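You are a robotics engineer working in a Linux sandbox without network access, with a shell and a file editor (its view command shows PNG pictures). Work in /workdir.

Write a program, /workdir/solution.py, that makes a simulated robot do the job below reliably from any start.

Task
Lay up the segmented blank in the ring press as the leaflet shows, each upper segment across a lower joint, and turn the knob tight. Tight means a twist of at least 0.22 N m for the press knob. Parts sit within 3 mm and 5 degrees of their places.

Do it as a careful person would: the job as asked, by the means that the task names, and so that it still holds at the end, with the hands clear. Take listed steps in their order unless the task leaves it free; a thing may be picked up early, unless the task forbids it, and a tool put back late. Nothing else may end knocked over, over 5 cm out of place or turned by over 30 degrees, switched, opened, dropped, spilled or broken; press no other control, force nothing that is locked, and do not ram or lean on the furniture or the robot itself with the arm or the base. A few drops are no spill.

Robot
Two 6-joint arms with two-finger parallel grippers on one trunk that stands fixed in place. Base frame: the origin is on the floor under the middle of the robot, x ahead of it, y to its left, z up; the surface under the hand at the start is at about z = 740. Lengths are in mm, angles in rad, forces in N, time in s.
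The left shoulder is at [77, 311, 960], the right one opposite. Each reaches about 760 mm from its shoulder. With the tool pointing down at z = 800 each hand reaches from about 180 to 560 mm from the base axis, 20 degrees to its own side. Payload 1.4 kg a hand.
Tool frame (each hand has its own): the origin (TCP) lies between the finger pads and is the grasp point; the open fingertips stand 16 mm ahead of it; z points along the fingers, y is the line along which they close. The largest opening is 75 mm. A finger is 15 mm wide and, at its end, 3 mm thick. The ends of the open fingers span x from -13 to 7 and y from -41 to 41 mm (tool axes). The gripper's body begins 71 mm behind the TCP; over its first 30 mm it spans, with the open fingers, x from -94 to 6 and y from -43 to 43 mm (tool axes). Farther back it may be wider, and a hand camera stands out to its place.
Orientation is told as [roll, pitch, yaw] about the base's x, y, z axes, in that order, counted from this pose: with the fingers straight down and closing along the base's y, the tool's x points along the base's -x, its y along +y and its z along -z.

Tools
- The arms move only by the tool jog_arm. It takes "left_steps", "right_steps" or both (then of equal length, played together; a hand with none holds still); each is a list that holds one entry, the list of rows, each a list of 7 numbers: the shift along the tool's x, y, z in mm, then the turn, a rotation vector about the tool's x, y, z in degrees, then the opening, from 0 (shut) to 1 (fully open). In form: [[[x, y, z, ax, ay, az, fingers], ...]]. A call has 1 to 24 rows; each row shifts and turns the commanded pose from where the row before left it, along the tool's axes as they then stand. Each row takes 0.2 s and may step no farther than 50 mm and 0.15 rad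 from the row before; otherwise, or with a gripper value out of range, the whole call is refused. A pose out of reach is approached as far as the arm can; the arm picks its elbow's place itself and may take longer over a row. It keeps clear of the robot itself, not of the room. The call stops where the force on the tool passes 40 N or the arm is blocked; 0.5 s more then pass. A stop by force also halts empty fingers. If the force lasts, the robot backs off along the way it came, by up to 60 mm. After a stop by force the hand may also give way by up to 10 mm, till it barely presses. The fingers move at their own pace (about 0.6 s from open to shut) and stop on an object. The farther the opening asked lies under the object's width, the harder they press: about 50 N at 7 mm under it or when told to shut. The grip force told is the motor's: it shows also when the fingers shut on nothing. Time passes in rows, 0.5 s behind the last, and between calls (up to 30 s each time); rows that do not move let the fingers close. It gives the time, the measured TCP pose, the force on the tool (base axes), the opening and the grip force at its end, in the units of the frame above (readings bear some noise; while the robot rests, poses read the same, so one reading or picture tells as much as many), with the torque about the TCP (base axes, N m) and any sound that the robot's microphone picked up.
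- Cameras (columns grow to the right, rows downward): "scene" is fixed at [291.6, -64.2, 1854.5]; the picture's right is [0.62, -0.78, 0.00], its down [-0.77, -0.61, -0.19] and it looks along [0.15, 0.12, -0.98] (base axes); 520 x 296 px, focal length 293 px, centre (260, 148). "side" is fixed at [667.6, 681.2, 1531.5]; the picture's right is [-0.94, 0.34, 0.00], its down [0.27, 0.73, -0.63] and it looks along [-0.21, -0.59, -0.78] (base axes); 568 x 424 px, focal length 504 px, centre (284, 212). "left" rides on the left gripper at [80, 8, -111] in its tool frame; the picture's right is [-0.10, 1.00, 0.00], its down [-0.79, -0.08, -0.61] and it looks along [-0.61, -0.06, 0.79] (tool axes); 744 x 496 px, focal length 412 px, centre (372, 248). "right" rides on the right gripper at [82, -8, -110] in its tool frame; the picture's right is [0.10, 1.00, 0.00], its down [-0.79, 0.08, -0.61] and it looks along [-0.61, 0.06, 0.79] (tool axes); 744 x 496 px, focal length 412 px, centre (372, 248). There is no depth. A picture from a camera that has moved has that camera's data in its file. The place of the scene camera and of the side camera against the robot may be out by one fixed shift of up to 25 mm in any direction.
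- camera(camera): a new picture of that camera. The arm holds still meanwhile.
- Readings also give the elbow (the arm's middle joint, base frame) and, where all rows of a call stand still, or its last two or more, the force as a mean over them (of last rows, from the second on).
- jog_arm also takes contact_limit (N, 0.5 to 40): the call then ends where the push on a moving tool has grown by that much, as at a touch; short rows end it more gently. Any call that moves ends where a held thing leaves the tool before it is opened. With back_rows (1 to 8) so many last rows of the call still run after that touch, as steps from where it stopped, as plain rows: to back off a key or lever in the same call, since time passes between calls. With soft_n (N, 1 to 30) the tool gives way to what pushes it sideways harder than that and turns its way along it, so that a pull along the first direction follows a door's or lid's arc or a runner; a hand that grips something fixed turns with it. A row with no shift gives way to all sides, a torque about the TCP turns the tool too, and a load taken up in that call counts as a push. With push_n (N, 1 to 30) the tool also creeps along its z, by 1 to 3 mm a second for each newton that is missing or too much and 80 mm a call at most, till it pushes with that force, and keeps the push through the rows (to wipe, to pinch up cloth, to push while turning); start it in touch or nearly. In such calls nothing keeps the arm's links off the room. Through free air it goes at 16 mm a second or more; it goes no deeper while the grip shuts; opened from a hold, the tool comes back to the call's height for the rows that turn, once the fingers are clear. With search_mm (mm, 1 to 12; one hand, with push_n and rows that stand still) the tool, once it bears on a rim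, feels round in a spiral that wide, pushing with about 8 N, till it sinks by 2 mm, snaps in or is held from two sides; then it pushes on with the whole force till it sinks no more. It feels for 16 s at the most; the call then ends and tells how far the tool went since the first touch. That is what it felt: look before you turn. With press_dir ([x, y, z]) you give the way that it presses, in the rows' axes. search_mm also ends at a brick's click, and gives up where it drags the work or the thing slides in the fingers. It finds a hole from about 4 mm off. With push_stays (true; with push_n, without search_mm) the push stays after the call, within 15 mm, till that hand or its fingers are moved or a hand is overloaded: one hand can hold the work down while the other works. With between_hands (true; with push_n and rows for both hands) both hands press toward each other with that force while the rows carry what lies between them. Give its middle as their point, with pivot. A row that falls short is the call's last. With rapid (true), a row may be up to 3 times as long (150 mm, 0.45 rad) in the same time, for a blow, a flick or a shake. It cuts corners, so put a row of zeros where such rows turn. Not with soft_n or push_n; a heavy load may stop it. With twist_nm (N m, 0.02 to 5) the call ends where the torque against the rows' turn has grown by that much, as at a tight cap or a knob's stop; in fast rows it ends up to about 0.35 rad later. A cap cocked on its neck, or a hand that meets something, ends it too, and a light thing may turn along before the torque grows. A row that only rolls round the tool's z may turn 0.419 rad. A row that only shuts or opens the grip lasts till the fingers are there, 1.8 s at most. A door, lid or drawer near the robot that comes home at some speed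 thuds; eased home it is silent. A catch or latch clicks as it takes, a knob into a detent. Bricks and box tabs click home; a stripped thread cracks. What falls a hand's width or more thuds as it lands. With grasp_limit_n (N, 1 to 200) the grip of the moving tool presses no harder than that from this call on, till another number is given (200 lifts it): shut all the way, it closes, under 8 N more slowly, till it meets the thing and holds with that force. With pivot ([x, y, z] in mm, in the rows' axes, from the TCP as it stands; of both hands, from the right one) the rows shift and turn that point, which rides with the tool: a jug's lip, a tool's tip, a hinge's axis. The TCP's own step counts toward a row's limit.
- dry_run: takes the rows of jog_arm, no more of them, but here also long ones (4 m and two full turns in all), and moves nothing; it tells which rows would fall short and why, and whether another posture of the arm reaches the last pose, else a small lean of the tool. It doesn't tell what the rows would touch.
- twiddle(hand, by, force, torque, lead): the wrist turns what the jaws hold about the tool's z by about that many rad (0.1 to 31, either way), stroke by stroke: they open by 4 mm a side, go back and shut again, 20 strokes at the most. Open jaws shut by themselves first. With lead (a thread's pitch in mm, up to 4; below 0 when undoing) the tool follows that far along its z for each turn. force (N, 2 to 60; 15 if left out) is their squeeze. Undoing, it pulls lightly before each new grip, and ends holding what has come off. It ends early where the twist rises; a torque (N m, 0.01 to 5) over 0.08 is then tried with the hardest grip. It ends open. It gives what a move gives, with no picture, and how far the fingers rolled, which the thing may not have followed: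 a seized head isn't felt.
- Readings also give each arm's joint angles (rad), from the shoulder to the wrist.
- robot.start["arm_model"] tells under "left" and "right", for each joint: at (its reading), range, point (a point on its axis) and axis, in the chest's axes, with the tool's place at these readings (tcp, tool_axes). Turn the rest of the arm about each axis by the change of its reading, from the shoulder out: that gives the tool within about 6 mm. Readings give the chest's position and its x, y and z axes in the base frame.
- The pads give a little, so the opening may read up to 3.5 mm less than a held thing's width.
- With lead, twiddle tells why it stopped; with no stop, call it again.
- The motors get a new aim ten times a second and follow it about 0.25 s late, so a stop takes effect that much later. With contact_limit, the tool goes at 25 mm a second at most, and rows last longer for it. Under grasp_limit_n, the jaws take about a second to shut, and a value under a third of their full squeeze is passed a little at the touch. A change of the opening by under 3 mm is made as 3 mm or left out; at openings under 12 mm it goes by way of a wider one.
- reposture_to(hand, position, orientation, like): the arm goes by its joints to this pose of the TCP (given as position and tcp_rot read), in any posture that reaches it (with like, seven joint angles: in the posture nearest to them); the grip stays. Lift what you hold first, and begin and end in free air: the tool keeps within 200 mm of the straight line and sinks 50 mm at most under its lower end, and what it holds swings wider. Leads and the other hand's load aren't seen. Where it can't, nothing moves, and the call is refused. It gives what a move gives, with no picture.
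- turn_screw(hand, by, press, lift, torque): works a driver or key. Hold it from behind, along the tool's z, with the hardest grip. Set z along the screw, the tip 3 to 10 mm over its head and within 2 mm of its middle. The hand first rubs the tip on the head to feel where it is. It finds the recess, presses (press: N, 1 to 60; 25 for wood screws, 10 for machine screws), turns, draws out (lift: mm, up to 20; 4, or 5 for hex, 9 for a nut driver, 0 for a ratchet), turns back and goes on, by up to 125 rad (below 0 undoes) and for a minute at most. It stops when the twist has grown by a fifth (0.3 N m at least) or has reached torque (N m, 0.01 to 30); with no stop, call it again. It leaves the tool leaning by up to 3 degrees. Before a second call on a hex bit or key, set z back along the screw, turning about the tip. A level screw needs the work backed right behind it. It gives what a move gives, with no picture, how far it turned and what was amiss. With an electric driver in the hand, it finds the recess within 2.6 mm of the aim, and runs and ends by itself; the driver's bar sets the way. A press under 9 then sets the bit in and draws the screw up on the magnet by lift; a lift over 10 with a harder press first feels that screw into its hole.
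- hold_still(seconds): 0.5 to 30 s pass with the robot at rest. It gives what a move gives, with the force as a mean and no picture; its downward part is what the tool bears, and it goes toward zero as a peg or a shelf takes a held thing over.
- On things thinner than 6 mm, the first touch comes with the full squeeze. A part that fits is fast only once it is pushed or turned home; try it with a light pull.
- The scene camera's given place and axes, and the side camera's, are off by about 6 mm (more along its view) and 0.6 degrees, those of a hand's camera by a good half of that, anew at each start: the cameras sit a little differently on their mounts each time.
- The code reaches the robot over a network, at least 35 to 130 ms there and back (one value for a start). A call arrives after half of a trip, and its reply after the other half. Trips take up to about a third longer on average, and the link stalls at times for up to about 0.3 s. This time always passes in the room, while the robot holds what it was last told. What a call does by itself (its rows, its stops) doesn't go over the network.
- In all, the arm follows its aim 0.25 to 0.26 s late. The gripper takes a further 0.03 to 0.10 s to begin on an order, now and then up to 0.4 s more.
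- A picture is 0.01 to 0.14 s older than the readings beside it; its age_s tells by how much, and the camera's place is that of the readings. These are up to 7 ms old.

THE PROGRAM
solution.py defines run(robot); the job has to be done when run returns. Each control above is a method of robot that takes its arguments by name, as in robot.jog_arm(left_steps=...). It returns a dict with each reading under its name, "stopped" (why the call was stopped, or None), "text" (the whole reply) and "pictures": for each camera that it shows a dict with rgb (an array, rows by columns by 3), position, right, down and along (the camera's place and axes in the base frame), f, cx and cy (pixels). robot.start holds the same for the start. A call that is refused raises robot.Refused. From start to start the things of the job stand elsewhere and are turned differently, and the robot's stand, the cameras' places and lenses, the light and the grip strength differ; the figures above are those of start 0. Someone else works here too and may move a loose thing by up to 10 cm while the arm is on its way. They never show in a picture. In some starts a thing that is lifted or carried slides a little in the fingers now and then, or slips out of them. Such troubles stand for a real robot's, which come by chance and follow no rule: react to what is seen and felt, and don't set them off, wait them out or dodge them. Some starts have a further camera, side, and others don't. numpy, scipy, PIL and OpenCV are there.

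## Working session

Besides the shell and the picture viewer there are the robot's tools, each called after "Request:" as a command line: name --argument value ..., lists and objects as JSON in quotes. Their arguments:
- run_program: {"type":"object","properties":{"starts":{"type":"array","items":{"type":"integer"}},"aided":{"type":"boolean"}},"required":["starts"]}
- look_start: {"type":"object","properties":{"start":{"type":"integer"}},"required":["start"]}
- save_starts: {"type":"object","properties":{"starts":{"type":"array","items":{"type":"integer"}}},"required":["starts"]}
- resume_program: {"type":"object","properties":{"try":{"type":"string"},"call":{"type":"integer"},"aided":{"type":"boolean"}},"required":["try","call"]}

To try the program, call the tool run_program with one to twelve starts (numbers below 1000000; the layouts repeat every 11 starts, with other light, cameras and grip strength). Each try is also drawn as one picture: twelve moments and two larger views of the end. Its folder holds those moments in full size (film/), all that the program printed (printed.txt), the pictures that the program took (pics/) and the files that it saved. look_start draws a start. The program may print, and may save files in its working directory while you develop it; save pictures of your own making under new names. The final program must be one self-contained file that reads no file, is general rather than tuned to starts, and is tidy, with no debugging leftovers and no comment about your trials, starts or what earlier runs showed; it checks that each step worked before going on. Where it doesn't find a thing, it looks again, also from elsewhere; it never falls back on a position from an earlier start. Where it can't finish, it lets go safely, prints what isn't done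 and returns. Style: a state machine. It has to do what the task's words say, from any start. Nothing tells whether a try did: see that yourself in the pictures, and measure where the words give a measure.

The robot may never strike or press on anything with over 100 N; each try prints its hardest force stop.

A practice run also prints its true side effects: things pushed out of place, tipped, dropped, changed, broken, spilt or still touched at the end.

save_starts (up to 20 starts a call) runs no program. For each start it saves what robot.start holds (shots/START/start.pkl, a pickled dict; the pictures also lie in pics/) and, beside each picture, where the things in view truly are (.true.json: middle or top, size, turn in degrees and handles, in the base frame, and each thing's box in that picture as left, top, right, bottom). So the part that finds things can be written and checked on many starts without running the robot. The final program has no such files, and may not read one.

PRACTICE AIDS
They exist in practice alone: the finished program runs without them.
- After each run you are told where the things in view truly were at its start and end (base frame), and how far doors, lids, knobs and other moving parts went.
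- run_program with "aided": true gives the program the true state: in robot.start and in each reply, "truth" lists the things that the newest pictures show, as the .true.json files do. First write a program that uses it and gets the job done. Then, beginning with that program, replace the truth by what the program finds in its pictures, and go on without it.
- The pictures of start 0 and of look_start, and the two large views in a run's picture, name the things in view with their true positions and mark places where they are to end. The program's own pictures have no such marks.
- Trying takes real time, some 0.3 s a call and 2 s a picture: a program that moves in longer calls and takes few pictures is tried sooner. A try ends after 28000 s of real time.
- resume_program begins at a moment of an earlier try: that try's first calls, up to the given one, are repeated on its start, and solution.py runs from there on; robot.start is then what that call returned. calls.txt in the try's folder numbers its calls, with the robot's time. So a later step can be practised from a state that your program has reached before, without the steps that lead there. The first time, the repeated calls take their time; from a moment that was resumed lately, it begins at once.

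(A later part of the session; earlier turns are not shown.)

```bash
cd /workdir && ls -la . src tmp runs && wc -l src/*.py
```

```text
.:
total 96
drwxr-xr-x  8 agent agent  4096 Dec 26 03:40 .
drwxr-xr-x 22 root  root   4096 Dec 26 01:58 ..
-rwxr-xr-x  1 agent agent   146 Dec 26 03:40 build.sh
drwxr-xr-x  2 agent agent  4096 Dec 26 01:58 pics
drwxr-xr-x 31 agent agent  4096 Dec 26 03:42 runs
drwxr-xr-x 22 agent agent  4096 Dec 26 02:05 shots
-rw-r--r--  1 agent agent 53454 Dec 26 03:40 solution.py
drwxr-xr-x  2 agent agent  4096 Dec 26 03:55 src
drwxr-xr-x  3 agent agent  4096 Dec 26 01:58 start0
drwxr-xr-x  2 agent agent  4096 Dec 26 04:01 tmp

runs:
total 124
drwxr-xr-x 31 agent agent 4096 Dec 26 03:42 .
drwxr-xr-x  8 agent agent 4096 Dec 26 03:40 ..
drwxr-xr-x  4 agent agent 4096 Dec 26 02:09 002_start0
drwxr-xr-x  4 agent agent 4096 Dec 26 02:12 003_start0
drwxr-xr-x  4 agent agent 4096 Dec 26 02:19 004_start0
drwxr-xr-x  4 agent agent 4096 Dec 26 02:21 005_start0
drwxr-xr-x  4 agent agent 4096 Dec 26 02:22 005_start1
drwxr-xr-x  4 agent agent 4096 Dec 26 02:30 006_start0
drwxr-xr-x  4 agent agent 4096 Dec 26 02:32 007_start0
drwxr-xr-x  4 agent agent 4096 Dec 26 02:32 007_start2
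drwxr-xr-x  4 agent agent 4096 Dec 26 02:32 007_start5
drwxr-xr-x  4 agent agent 4096 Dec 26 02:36 008_start0
drwxr-xr-x  4 agent agent 4096 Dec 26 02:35 008_start2
drwxr-xr-x  4 agent agent 4096 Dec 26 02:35 008_start5
drwxr-xr-x  4 agent agent 4096 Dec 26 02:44 009_start0
drwxr-xr-x  4 agent agent 4096 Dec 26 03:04 010_start0
drwxr-xr-x  4 agent agent 4096 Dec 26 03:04 010_start3
drwxr-xr-x  4 agent agent 4096 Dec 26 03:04 010_start7
drwxr-xr-x  4 agent agent 4096 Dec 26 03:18 011_start1
drwxr-xr-x  4 agent agent 4096 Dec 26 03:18 011_start4
drwxr-xr-x  4 agent agent 4096 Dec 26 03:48 012_start0
drwxr-xr-x  4 agent agent 4096 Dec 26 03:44 012_start1
drwxr-xr-x  4 agent agent 4096 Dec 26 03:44 012_start10
drwxr-xr-x  4 agent agent 4096 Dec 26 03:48 012_start2
drwxr-xr-x  4 agent agent 4096 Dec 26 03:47 012_start3
drwxr-xr-x  4 agent agent 4096 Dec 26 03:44 012_start4
drwxr-xr-x  4 agent agent 4096 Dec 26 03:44 012_start5
drwxr-xr-x  4 agent agent 4096 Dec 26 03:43 012_start6
drwxr-xr-x  4 agent agent 4096 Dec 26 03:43 012_start7
drwxr-xr-x  4 agent agent 4096 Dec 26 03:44 012_start8
drwxr-xr-x  4 agent agent 4096 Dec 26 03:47 012_start9

src:
total 88
drwxr-xr-x 2 agent agent  4096 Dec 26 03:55 .
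drwxr-xr-x 8 agent agent  4096 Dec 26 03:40 ..
-rw-r--r-- 1 agent agent  8828 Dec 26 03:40 arm.py
-rw-r--r-- 1 agent agent  4148 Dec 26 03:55 colour.py
-rw-r--r-- 1 agent agent  3338 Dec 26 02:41 devarm.py
-rw-r--r-- 1 agent agent  5022 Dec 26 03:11 kin.py
-rw-r--r-- 1 agent agent  5544 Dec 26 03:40 plan.py
-rw-r--r-- 1 agent agent 10079 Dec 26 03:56 scene.py
-rw-r--r-- 1 agent agent  4491 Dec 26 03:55 shapes.py
-rw-r--r-- 1 agent agent  1482 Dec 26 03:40 skills.py
-rw-r--r-- 1 agent agent 13098 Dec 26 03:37 vis.py

tmp:
total 103808
drwxr-xr-x 2 agent agent      4096 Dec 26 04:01 .
drwxr-xr-x 8 agent agent      4096 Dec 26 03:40 ..
-rw-r--r-- 1 agent agent     72610 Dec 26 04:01 D.pkl
-rw-r--r-- 1 agent agent       712 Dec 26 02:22 a3.py
-rw-r--r-- 1 agent agent       835 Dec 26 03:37 b1.py
-rw-r--r-- 1 agent agent      1212 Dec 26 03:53 b10.py
-rw-r--r-- 1 agent agent       603 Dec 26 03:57 b11.py
-rw-r--r-- 1 agent agent      1928 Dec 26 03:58 b12.py
-rw-r--r-- 1 agent agent      1539 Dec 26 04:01 b13.py
-rw-r--r-- 1 agent agent      1169 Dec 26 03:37 b2.py
-rw-r--r-- 1 agent agent      1401 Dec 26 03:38 b3.py
-rw-r--r-- 1 agent agent       392 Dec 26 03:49 b4.py
-rw-r--r-- 1 agent agent       790 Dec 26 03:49 b5.py
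-rw-r--r-- 1 agent agent      1331 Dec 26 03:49 b6.py
-rw-r--r-- 1 agent agent      1066 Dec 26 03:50 b7.py
-rw-r--r-- 1 agent agent      1628 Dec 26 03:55 b8.py
-rw-r--r-- 1 agent agent      2599 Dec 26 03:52 b9.py
-rw-r--r-- 1 agent agent      3769 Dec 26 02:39 c1.py
-rw-r--r-- 1 agent agent      2050 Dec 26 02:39 c2.py
-rw-r--r-- 1 agent agent 103078713 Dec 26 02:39 cal.pkl
-rw-r--r-- 1 agent agent      1609 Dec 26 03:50 dev.py
-rw-r--r-- 1 agent agent      1474 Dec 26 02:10 e1.py
-rw-r--r-- 1 agent agent       776 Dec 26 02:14 e2.py
-rw-r--r-- 1 agent agent      2029 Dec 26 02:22 e3.py
-rw-r--r-- 1 agent agent      2322 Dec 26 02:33 e4.py
-rw-r--r-- 1 agent agent      1772 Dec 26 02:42 e5.py
-rw-r--r-- 1 agent agent      2305 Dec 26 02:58 e6.py
-rw-r--r-- 1 agent agent      2197 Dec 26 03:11 e7.py
-rw-r--r-- 1 agent agent      2719 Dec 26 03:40 e8.py
-rw-r--r-- 1 agent agent      1018 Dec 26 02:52 f1.py
-rw-r--r-- 1 agent agent      3577 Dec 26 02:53 f2.py
-rw-r--r-- 1 agent agent      1161 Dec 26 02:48 g1.py
-rw-r--r-- 1 agent agent      1175 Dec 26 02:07 k0.py
-rw-r--r-- 1 agent agent      1132 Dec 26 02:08 k1.py
-rw-r--r-- 1 agent agent      1487 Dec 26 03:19 k2.py
-rw-r--r-- 1 agent agent      3383 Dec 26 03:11 kin_old.py
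-rw-r--r-- 1 agent agent   1551206 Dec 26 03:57 m.png
-rw-r--r-- 1 agent agent   1346788 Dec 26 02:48 m2.png
-rw-r--r-- 1 agent agent      2510 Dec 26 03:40 mock.py
-rw-r--r-- 1 agent agent       638 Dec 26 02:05 mont.py
-rw-r--r-- 1 agent agent       440 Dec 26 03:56 off0.pkl
-rw-r--r-- 1 agent agent       440 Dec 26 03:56 off1.pkl
-rw-r--r-- 1 agent agent       440 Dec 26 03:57 off10.pkl
-rw-r--r-- 1 agent agent       440 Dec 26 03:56 off2.pkl
-rw-r--r-- 1 agent agent       440 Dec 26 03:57 off3.pkl
-rw-r--r-- 1 agent agent       440 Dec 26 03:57 off4.pkl
-rw-r--r-- 1 agent agent       440 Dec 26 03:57 off5.pkl
-rw-r--r-- 1 agent agent       440 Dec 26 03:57 off6.pkl
-rw-r--r-- 1 agent agent       440 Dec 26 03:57 off7.pkl
-rw-r--r-- 1 agent agent       440 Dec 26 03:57 off8.pkl
-rw-r--r-- 1 agent agent       440 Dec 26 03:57 off9.pkl
-rw-r--r-- 1 agent agent       600 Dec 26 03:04 p1.py
-rw-r--r-- 1 agent agent      1228 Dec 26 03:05 p2.py
-rw-r--r-- 1 agent agent       420 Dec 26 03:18 p3.py
-rw-r--r-- 1 agent agent      1491 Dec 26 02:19 plot.py
-rw-r--r-- 1 agent agent      1554 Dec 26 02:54 r1.py
-rw-r--r-- 1 agent agent      1073 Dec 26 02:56 r2.py
-rw-r--r-- 1 agent agent       703 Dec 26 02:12 show.py
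-rw-r--r-- 1 agent agent      1161 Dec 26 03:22 t1.py
-rw-r--r-- 1 agent agent       218 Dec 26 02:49 v1.py
-rw-r--r-- 1 agent agent       698 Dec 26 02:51 v2.py
-rw-r--r-- 1 agent agent       789 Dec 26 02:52 v3.py
-rw-r--r-- 1 agent agent       765 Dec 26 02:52 v4.py
-rw-r--r-- 1 agent agent       473 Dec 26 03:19 v5.py
  173 src/arm.py
   63 src/colour.py
   63 src/devarm.py
  145 src/kin.py
   99 src/plan.py
  211 src/scene.py
   90 src/shapes.py
   39 src/skills.py
  289 src/vis.py
 1172 total
```

```bash
cd /workdir && cat src/kin.py src/vis.py src/shapes.py
```

```text
import itertools
import math

import cv2
import numpy as np
from scipy.optimize import least_squares, linear_sum_assignment
from scipy.spatial import ConvexHull
from scipy.spatial.transform import Rotation

DEG = math.pi / 180
UP = np.array([0.0, 0.0, 1.0])
WORLD = np.eye(3)
TOOL_DOWN = np.diag([-1.0, 1.0, -1.0])


# --------------------------------------------------------------------------- geometry

def norm(v):
    return np.linalg.norm(v, axis=-1)


def unit(v):
    v = np.asarray(v, float)
    return v / np.maximum(norm(v), 1e-12)[..., None]


def wrap(a, period=2 * math.pi):
    return (a + period / 2) % period - period / 2


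def rot(v):
    return Rotation.from_rotvec(v).as_matrix()


def rotvec(R):
    return Rotation.from_matrix(R).as_rotvec()


def about(axis, angle):
    """Rotations about the x (0), y (1) or z (2) axis."""
    i, j = (axis + 1) % 3, (axis + 2) % 3
    R = np.zeros(np.shape(angle) + (3, 3))
    R[..., axis, axis] = 1.0
    R[..., i, i] = R[..., j, j] = np.cos(angle)
    R[..., j, i] = np.sin(angle)
    R[..., i, j] = -R[..., j, i]
    return R


def pose(R=WORLD, p=(0, 0, 0)):
    T = np.zeros(np.broadcast_shapes(np.shape(R)[:-2], np.shape(p)[:-1]) + (4, 4))
    T[..., :3, :3], T[..., :3, 3], T[..., 3, 3] = R, p, 1.0
    return T


def shift(p):
    return pose(WORLD, p)


def inv(T):
    Rt = np.swapaxes(T[..., :3, :3], -1, -2)
    return pose(Rt, -(Rt @ T[..., :3, 3:])[..., 0])


def apply(T, pts):
    """Points under one pose, or under each pose of a stack."""
    pts = np.asarray(pts, float)
    if T.ndim == 2:
        return pts @ T[:3, :3].T + T[:3, 3]
    return pts @ np.swapaxes(T[..., :3, :3], -1, -2) + T[..., None, :3, 3]


def nudged(T, step):
    return T @ pose(rot(step[3:]), step[:3])


def difference(T, goal):
    """The step, in the axes of T, that leads to goal."""
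    D = inv(T) @ goal
    return np.r_[D[:3, 3], rotvec(D[:3, :3])]


def yaw_of(T):
    return math.atan2(T[1, 0], T[0, 0])


def tilt_of(T):
    return math.acos(min(1.0, abs(T[2, 2])))


def tool_pose(p, yaw=0.0, tilt=0.0, spin=0.0):
    """Fingers down, tipped forward by tilt towards the heading yaw and spun about their own axis (degrees)."""
    return pose(about(2, yaw * DEG) @ about(1, -tilt * DEG) @ TOOL_DOWN @ about(2, spin * DEG), p)


class Kinematics:
    """One arm; its joints are azimuth, shoulder, elbow, wrist pitch, wrist lean and roll."""
    SHOULDER, UPPER, FORE, WRIST, STRAIGHT = 20.0, 264.0, 252.2, 74.0, 0.240
    TCP = np.array([44.0, 0.0, 166.3])
    LOW = np.array([-2.5, -1.535, 0.24, -1.535, -1.535, -2.059])
    HIGH = np.array([2.5, 2.059, 3.054, 1.535, 1.535, 2.059])

    def __init__(self, side):
        self.side = side
        self.base = np.array([60.0, 300.0 * side, 960.0])

    def from_reading(self, q):
        s = self.side
        return np.array([-s * q[0], q[1], q[3], q[4], s * (q[5] - math.pi / 2), -s * q[6]])

    def forward(self, q):
        az, shoulder, elbow, wrist, lean, roll = np.moveaxis(q, -1, 0)
        links = ((self.UPPER, shoulder), (self.FORE, shoulder + elbow - self.STRAIGHT),
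                 (self.WRIST, shoulder + elbow + wrist))
        r = self.SHOULDER + sum(length * np.sin(a) for length, a in links)
        z = sum(length * np.cos(a) for length, a in links)
        R = about(2, az) @ about(1, links[2][1]) @ about(0, -lean) @ about(2, roll)
        return pose(R, self.base + np.stack([r * np.cos(az), r * np.sin(az), z], -1) + R @ self.TCP)

    def inverse(self, T):
        """Elbow-up joints for the poses; NaN where they lie out of reach."""
        R = T[..., :3, :3]
        w = T[..., :3, 3] - R @ self.TCP - self.base
        az = np.arctan2(w[..., 1], w[..., 0])
        L = about(2, -az) @ R
        lean = np.arcsin(np.clip(L[..., 1, 2], -1, 1))
        pitch = (np.arctan2(L[..., 0, 2], L[..., 2, 2]) + 1.0) % (2 * math.pi) - 1.0
        roll = np.arctan2(L[..., 1, 0], L[..., 1, 1])
        r = np.hypot(w[..., 0], w[..., 1]) - self.SHOULDER - self.WRIST * np.sin(pitch)
        z = w[..., 2] - self.WRIST * np.cos(pitch)
        c = (r * r + z * z - self.UPPER ** 2 - self.FORE ** 2) / (2 * self.UPPER * self.FORE)
        bend = np.where(np.abs(c) <= 1, np.arccos(np.clip(c, -1, 1)), np.nan)
        shoulder = np.arctan2(r, z) - np.arctan2(self.FORE * np.sin(bend), self.UPPER + self.FORE * c)
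        elbow = bend + self.STRAIGHT
        return np.stack([az, shoulder, elbow, pitch - shoulder - elbow, lean, roll], -1)

    def jacobian(self, q):
        """Shift of the TCP and turn of the tool, in base axes, for a small step of each joint."""
        T, moved = self.forward(q), self.forward(q + 1e-5 * np.eye(6))
        return np.c_[moved[:, :3, 3] - T[:3, 3], rotvec(moved[:, :3, :3] @ T[:3, :3].T)].T / 1e-5

    def ease(self, q):
        """How far (degrees) the joints are from their limits; the bend of the elbow counts half."""
        low = (q - self.LOW) * [1, 1, 0.5, 1, 1, 1]
        return np.nan_to_num(np.minimum(low, self.HIGH - q).min(-1) / DEG, nan=-90.0)


# --------------------------------------------------------------------------- bodies

class Solid:
    """A convex body: the points p with normals @ p <= limits."""

    def __init__(self, corners):
        self.corners = np.asarray(corners, float)
        planes = np.unique(np.round(ConvexHull(self.corners).equations, 5), axis=0)
        self.normals, self.limits = planes[:, :3], -planes[:, 3]

    def hides(self, eye, pts, grow):
        room = self.limits + grow - self.normals @ eye
        rate = (pts - eye) @ self.normals.T
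        t = room / np.where(np.abs(rate) < 1e-9, 1e-9, rate)
        enter = np.where(rate < 0, t, 0.0).max(1)
        leave = np.where(rate < 0, 1.0, t).min(1)
        return enter < np.minimum(leave, 1.0)

    def distance(self, pts):
        """At most the true distance; below zero inside."""
        return (pts @ self.normals.T - self.limits).max(-1)

    def surface(self, spacing):
        """The corners and points all over the faces."""
        pts = [self.corners]
        for a, b, c in self.corners[ConvexHull(self.corners).simplices]:
            n = int(2 * norm(np.array([b - a, c - b, a - c])).max() / spacing) + 1
            i, j = np.triu_indices(n + 1)
            pts.append(a + (np.outer(i, b - c) + np.outer(j, c - a)) / n)
        pts = np.concatenate(pts)
        return pts[np.unique(np.round(pts / spacing), axis=0, return_index=True)[1]]


def circle(radius, n, z, turn=0.0):
    a = turn + 2 * math.pi * np.arange(n) / n
    return np.c_[radius * np.cos(a), radius * np.sin(a), np.full(n, float(z))]


def at_height(pts, z):
    return np.c_[pts[:, :2], np.full(len(pts), float(z))]


def loop(pts):
    return np.stack([pts, np.roll(pts, -1, 0)], 1)


def prism(outline, z0, z1):
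    return Solid(np.r_[at_height(outline, z0), at_height(outline, z1)])


def box(x, y, z):
    return Solid(list(itertools.product(x, y, z)))


class Shape:
    """Solids, sharp edges, and upright cylinders (x, y, radius, z0, z1) whose outline depends on the view."""

    def __init__(self, solids, edges, cylinders=()):
        self.solids, self.edges, self.cylinders = solids, np.concatenate(edges), cylinders
        rims = [circle(r, 8, z) + [x, y, 0] for x, y, r, z0, z1 in cylinders for z in np.arange(z1, z0, -6.0)]
        lines = [np.linspace(a, b, int(norm(b - a) / 7) + 2) for a, b in self.edges]
        dots = np.concatenate(rims + lines)
        self.dots = dots[np.unique(np.round(dots / 4.0), axis=0, return_index=True)[1]]
        self.corners = np.concatenate([s.corners for s in solids]) if solids else self.dots
        self.middle = (self.corners.min(0) + self.corners.max(0)) / 2
        self.radius = norm(self.corners - self.middle).max()

    def outline(self, eye):
        edges = [self.edges]
        for x, y, radius, z0, z1 in self.cylinders:
            spread = math.acos(min(1.0, radius / max(math.hypot(eye[0] - x, eye[1] - y), 1e-6)))
            for a in math.atan2(eye[1] - y, eye[0] - x) + np.array([-spread, spread]):
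                edges.append([[(x + radius * math.cos(a), y + radius * math.sin(a), z) for z in (z0, z1)]])
        return np.concatenate(edges)


def hidden(eye, pts, bodies):
    """Which points lie behind any of the bodies, given as (solids, pose, growth)."""
    out = np.zeros(len(pts), bool)
    for solids, T, grow in bodies:
        Ti = inv(T)
        e, p = apply(Ti, eye), apply(Ti, pts)
        for s in solids:
            out |= s.hides(e, p, grow)
    return out


# --------------------------------------------------------------------------- poses from picture edges

class View:
    """A picture with its camera's pose T (x right, y down, z along)."""
    BINS = 8

    def __init__(self, picture, T, blockers=()):
        self.T, self.blockers = T, list(blockers)
        self.f = picture["f"]
        self.centre = np.array([picture["cx"], picture["cy"]]) - 0.5
        self.smooth = cv2.GaussianBlur(np.asarray(picture["rgb"], np.float32), (0, 0), 0.7)
        self.size = np.array(self.smooth.shape[1::-1])
        self.shades = np.sqrt(self.smooth + 8.0) * 22.0
        self.maps = None

    @property
    def eye(self):
        return self.T[:3, 3]

    def pixels(self, cam_pts):
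        return cam_pts[..., :2] / np.maximum(cam_pts[..., 2:], 1e-3) * self.f + self.centre

    def project(self, pts):
        return self.pixels(apply(inv(self.T), pts))

    def rays(self, uv):
        d = (np.asarray(uv, float) - self.centre) / self.f
        return np.concatenate([d, np.ones(d.shape[:-1] + (1,))], -1) @ self.T[:3, :3].T

    def on_plane(self, uv, z):
        d = self.rays(uv)
        return self.eye + d * ((z - self.eye[2]) / np.minimum(d[..., 2:], -1e-3))

    def sees(self, pts, others=()):
        uv = self.project(pts)
        seen = ((uv > 3) & (uv < self.size - 4)).all(-1)
        seen[seen] = ~hidden(self.eye, pts[seen], list(others) + self.blockers)
        return seen

    def silhouette(self, solids, T, size, origin=0.0, scale=1.0):
        """The pixels that the solids cover, in a window of the picture."""
        out = np.zeros(size[::-1], np.uint8)
        for s in solids:
            p = apply(inv(self.T) @ T, s.corners)
            if p[:, 2].min() > 10:
                uv = (self.pixels(p) - origin) * scale
                cv2.fillConvexPoly(out, cv2.convexHull(np.round(uv).astype(np.int32)), 1)
        return out

    def mask(self, bodies, grow=0):
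        """The pixels that the bodies cover, and those within grow of them."""
        out = np.zeros(self.size[::-1], np.uint8)
        for solids, T, _ in bodies:
            out |= self.silhouette(solids, T, self.size)
        return cv2.dilate(out, np.ones((2 * grow + 1,) * 2, np.uint8)) > 0

    def slid(self, shape, T, offset):
        """The pose moved across the picture by an offset in pixels."""
        middle = apply(T, shape.middle)
        ray = unit(self.rays(self.project(middle) + offset))
        return shift(self.eye + ray * norm(middle - self.eye) - middle) @ T

    def scale_at(self, spot):
        """Pixels to the millimetre."""
        return self.f / max((spot - self.eye) @ self.T[:3, 2], 20.0)

    @staticmethod
    def sample(image, uv):
        flat = np.asarray(uv, np.float32).reshape(len(uv), -1, 2)
        got = cv2.remap(image, flat[..., 0], flat[..., 1], cv2.INTER_LINEAR, borderMode=cv2.BORDER_REPLICATE)
        return got.reshape(np.shape(uv)[:-1] + image.shape[2:])

    def edge_maps(self):
        """For each direction, how much of an edge there is across it near each pixel (0 to 1)."""
        if self.maps is None:
            gx = cv2.Sobel(self.shades, cv2.CV_32F, 1, 0, scale=0.125)
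            gy = cv2.Sobel(self.shades, cv2.CV_32F, 0, 1, scale=0.125)
            mean = np.full((1, 3), 1 / 3, np.float32)
            xx, xy, yy = (cv2.transform(m, mean) for m in (gx * gx, gx * gy, gy * gy))
            self.maps = []
            for k in range(self.BINS):
                c, s = math.cos(k * math.pi / self.BINS), math.sin(k * math.pi / self.BINS)
                across = c * c * xx + 2 * c * s * xy + s * s * yy
                g = np.sqrt(np.maximum(across - 3.0 * (xx + yy - across), 0))
                self.maps.append(cv2.dilate(g / (g + 4.0), np.ones((3, 3), np.uint8)))
        return self.maps


class Outline:
    """Points along those edges of a shape that a view can see."""

    def __init__(self, view, shape, T, others=(), step=4.0):
        C = inv(view.T) @ T
        eye = inv(C)[:3, 3]
        edges = shape.outline(eye)
        ends = apply(C, edges)
        uv = view.pixels(ends)
        length = np.where(ends[:, :, 2].min(1) > 15, np.minimum(norm(uv[:, 1] - uv[:, 0]) / step, 150), 0)
        marks = np.r_[0, np.cumsum(length)]
        at = np.arange(0.5, marks[-1])
        line = np.searchsorted(marks, at) - 1
        along = edges[line, 1] - edges[line, 0]
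        pts = edges[line, 0] + along * ((at - marks[line]) / length[line])[:, None]
        keep = ~hidden(eye, pts, [(shape.solids, np.eye(4), -0.12)])
        self.possible = max(int(keep.sum()), 1)
        keep[keep] = view.sees(apply(T, pts[keep]), others)
        self.view, self.pts, self.line, self.along = view, pts[keep], line[keep], unit(along[keep])

    def __len__(self):
        return len(self.pts)

    def seen_at(self, T):
        """Pixels, edge normals in the picture, and camera-frame points."""
        C = inv(self.view.T) @ T
        p = apply(C, self.pts)
        uv = self.view.pixels(p)
        d = unit(self.view.pixels(p + 0.1 * self.along @ C[:3, :3].T) - uv)
        return uv, np.c_[-d[:, 1], d[:, 0]], p

    def match(self, T, reach):
        """For each point the offset (px) of the likeliest picture edge within reach, and its strength (0 to 1)."""
        uv, normal, _ = self.seen_at(T)
        steps = np.arange(-math.ceil(reach) - 1.0, math.ceil(reach) + 1.25, 0.5)
        side = np.c_[normal[:, 1], -normal[:, 0]]
        spots = uv[:, None, None] + normal[:, None, None] * steps[None, :, None, None]
        spots = spots + side[:, None, None] * np.array([-1.5, 0.0, 1.5])[None, None, :, None]
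        profile = self.view.sample(self.view.shades, spots).mean(2)
        g = np.sqrt(((profile[:, 2:] - profile[:, :-2]) ** 2).mean(2))
        a, b, c = g[:, :-2], g[:, 1:-1], g[:, 2:]
        offset = steps[2:-2] + 0.25 * np.clip((a - c) / np.minimum(a - 2 * b + c, -1e-6), -1, 1)
        strength = np.where((b >= a) & (b > c), b * b / (b * b + 10.0), 0.0)
        best = (strength * np.sqrt(b) * np.exp(-1.5 * (offset / reach) ** 2)).argmax(1)
        rows = np.arange(len(uv))
        return offset[rows, best], strength[rows, best]

    def slopes(self, T):
        """How the points move along their normals with a shift and a turn of the shape (its own axes)."""
        uv, normal, p = self.seen_at(T)
        v = self.view
        g = np.c_[normal * v.f, -((uv - v.centre) * normal).sum(1)] / p[:, 2:]
        g = g @ (v.T[:3, :3].T @ T[:3, :3])
        return np.c_[g, np.cross(self.pts, g)]

    def best_shift(self, T, reach):
        """The shift of the outline by up to reach pixels that meets the most edges, and their mean strength."""
        uv, normal, _ = self.seen_at(T)
        maps, (w, h) = self.view.edge_maps(), self.view.size
        bins = np.round(np.arctan2(normal[:, 1], normal[:, 0]) / math.pi * View.BINS).astype(int) % View.BINS
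        total = np.zeros((2 * reach + 1, 2 * reach + 1), np.float32)
        for (u, v), k in zip(np.round(uv).astype(int).tolist(), bins.tolist()):
            u0, u1, v0, v1 = max(u - reach, 0), min(u + reach + 1, w), max(v - reach, 0), min(v + reach + 1, h)
            total[v0 - v + reach:v1 - v + reach, u0 - u + reach:u1 - u + reach] += maps[k][v0:v1, u0:u1]
        v, u = np.unravel_index(total.argmax(), total.shape)
        return np.array([u - reach, v - reach]), total[v, u] / (len(uv) + 4)


class Fit:
    """A pose found from edges: quality is the share of the seen outline that lies on picture edges."""

    def __init__(self, T, quality=0.0, seen=0.0):
        self.T, self.quality, self.seen = T, quality, seen


def belief(T, spread, axes):
    """Information matrix, in the axes of T, of six standard deviations (mm, degrees) in the given axes."""
    A = np.kron(np.eye(2), axes.T @ T[:3, :3]) / (np.array(spread) * np.repeat([1.0, DEG], 3))[:, None]
    return A.T @ A


def refine(view, shape, T, spread, others=(), axes=WORLD, expected=None, reaches=(6, 4.5, 3, 2.2, 1.6, 1.6)):
    """Fits the pose T of a shape to the picture; spread tells how far from the expected pose it may lie."""
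    expected = T if expected is None else expected
    prior = belief(expected, spread, axes)
    for i, reach in enumerate(reaches):
        if i % 2 == 0:
            outline = Outline(view, shape, T, others)
        if len(outline) < 10:
            return Fit(expected)
        offset, strength = outline.match(T, reach)
        J = outline.slopes(T)
        pull, move = difference(T, expected), np.zeros(6)
        for scale in (0.8 * reach, 0.5 * reach, 0.35 * reach):
            w = strength / (1 + ((offset - J @ move) / scale) ** 2) ** 2
            move = np.linalg.solve(J.T @ (J * w[:, None]) + prior, J.T @ (w * offset) + prior @ pull)
        T = nudged(T, move)
    quality = (strength * np.exp(-0.5 * ((offset - J @ move) / 0.7) ** 2)).sum() / (len(outline) + 3)
    return Fit(T, float(quality), len(outline) / outline.possible)


def search(view, shape, guesses, reach, spread, others=(), axes=WORLD, keep=3):
    """The best fit, starting from each guess shifted across the picture by up to reach pixels."""
    ranked = []
    for guess in guesses:
        outline = Outline(view, shape, guess, others, 7.0)
        if len(outline) >= 6:
            offset, score = outline.best_shift(guess, reach)
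            ranked.append((score, view.slid(shape, guess, offset), guess))
    ranked.sort(key=lambda entry: -entry[0])
    fits = [refine(view, shape, T, spread, others, axes, guess) for _, T, guess in ranked[:keep]]
    return max(fits, key=lambda fit: fit.quality, default=Fit(guesses[0]))


# --------------------------------------------------------------------------- the things of the job

TABLE_Z, MAT_Z = 740.0, 749.0
MAT_HALF = np.array([152.0, 398.0])
FLOOR, RIM, ROD_TOP = 11.2, 16.8, 94.0
RING_RADIUS, THICK, WIDE, LONG = 52.0, 22.0, 28.0, 54.1
MITRE = 22.5 * DEG


def octagon(apothem, z):
    return circle(apothem / math.cos(MITRE), 8, z, MITRE)


def press_shape():
    """Origin under the rod; x points at the middle of a side."""
    outer, trough, island = octagon(88.0, RIM), octagon(66.5, RIM), octagon(37.2, RIM)
    solids = [prism(outer, 0, FLOOR), prism(island, FLOOR - 1, RIM), prism(circle(3.95, 10, 0), FLOOR, ROD_TOP)]
    solids += [prism(np.r_[a, b], FLOOR - 1, RIM) for a, b in zip(loop(outer), loop(trough))]
    edges = [loop(outer), loop(trough), loop(island), loop(at_height(outer, 0)), loop(at_height(trough, FLOOR)),
             loop(at_height(island, FLOOR)), np.stack([outer, at_height(outer, 0)], 1), loop(circle(3.3, 8, ROD_TOP))]
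    return Shape(solids, edges, [(0, 0, 3.95, RIM + 2, ROD_TOP - 7)])


def segment_shape(chamfer=0.8):
    """Origin in the middle; x runs along the ring and y outwards."""
    def face(inset, z):
        y = np.array([1, 1, -1, -1]) * (WIDE / 2 - inset)
        half = LONG / 2 - inset / math.cos(MITRE) + (y - WIDE / 2) * math.tan(MITRE)
        return np.c_[half * [1, -1, -1, 1], y, np.full(4, z)]

    h = THICK / 2
    faces = [face(chamfer, h), face(0, h - chamfer), face(0, chamfer - h), face(chamfer, -h)]
    return Shape([Solid(np.concatenate(faces))], [loop(f) for f in faces] + [np.stack(faces[1:3], 1)])


def plate_shape(radius=66.0, thick=6.9, hub=18.3, top=29.0):
    """Origin in the middle of the underside."""
    disc, boss = circle(radius, 40, 0), circle(hub, 24, 0)
    edges = [loop(disc), loop(circle(radius - 0.3, 40, thick - 0.3)), loop(at_height(boss, thick)),
             loop(circle(hub - 0.4, 24, top - 0.4)), loop(circle(4.6, 12, top - 0.5))]
    return Shape([prism(disc, 0, thick - 0.6), prism(boss, thick - 1, top - 0.8)], edges,
                 [(0, 0, hub, thick + 1, top - 2), (0, 0, radius, 1, thick - 1)])


def knob_shape(mean=18.95, wave=1.8, low=6.7, top=19.1, boss=7.5):
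    """Origin under the brass boss; x points at a lobe."""
    def star(inset, z):
        rim = circle(1.0, 60, 0)
        return at_height(rim * (mean - inset + wave * np.cos(np.arange(60) * math.pi / 5))[:, None], z)

    body = star(0.5, 0)
    bars = [prism(body[(np.r_[-3:4, 27:34] + 10 * k) % 60], low + 0.4, top - 0.4) for k in range(3)]
    lobes = [(x, y, 4.5, low + 1.5, top - 1.5) for x, y, _ in circle(mean + wave - 4.5, 6, 0)]
    return Shape(bars + [prism(circle(mean - wave - 0.5, 12, 0), low + 0.4, top - 0.4), prism(circle(boss, 16, 0), 0, low + 1)],
                 [loop(star(0.4, top - 0.4)), loop(star(0.4, low + 0.4)), loop(circle(boss, 16, 0))],
                 lobes + [(0, 0, boss, 0.5, low - 0.5)])


PRESS, SEGMENT, PLATE, KNOB = press_shape(), segment_shape(), plate_shape(), knob_shape()


# --------------------------------------------------------------------------- the hand, in its tool frame

def finger(side, sections):
    """A piece of a shut finger through sections (z, x of its back, thickness)."""
    return Solid([(x, side * y, z) for z, back, thick in sections for x in (back, 6.5) for y in (0, thick)])


FINGERS = {side: [finger(side, ((16, -6.5, 3), (-11, -30, 7.3))),
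                  finger(side, ((-11, -30, 7.3), (-49, -66, 23), (-57, -88, 25), (-68, -88, 25)))] for side in (1, -1)}
PALM = [box((-94, 7), (-44, 44), (-105, -66)), box((-6, 7), (-40, 40), (-68, -56)),
        box((-80, -8), (-36, 36), (-215, -105))]
CAMERA = {side: [box((66, 101), (8 * side - 15, 8 * side + 15), (-136, -101)),
                 box((-8, 70), (8 * side - 5, 8 * side + 5), (-126, -114))] for side in (1, -1)}


def hand_bodies(T, width):
    """The parts of the hand that its camera sees."""
    return [(PALM[:2], T, 1.5)] + [(FINGERS[s], T @ shift((0, s * width / 2, 0)), 1.0) for s in (1, -1)]


def finger_outline(width):
    """The edges of the open fingers that stand out against the room."""
    marks = np.array([(6.15, 0.37, 17.52), (-6.54, -0.4, 14.95), (-48.37, 2.08, -31.78),
                      (6.19, 2.9, 15.45), (6.54, 7.32, -10.87), (6.85, 22.79, -48.54)]) + [0, width / 2, 0]
    ends = marks[[(0, 1), (1, 2), (3, 4), (4, 5), (0, 3)], :]
    ends = ends + (ends[:, ::-1] - ends) * 0.08
    return Shape([], [ends, ends * [1, -1, 1]])
```

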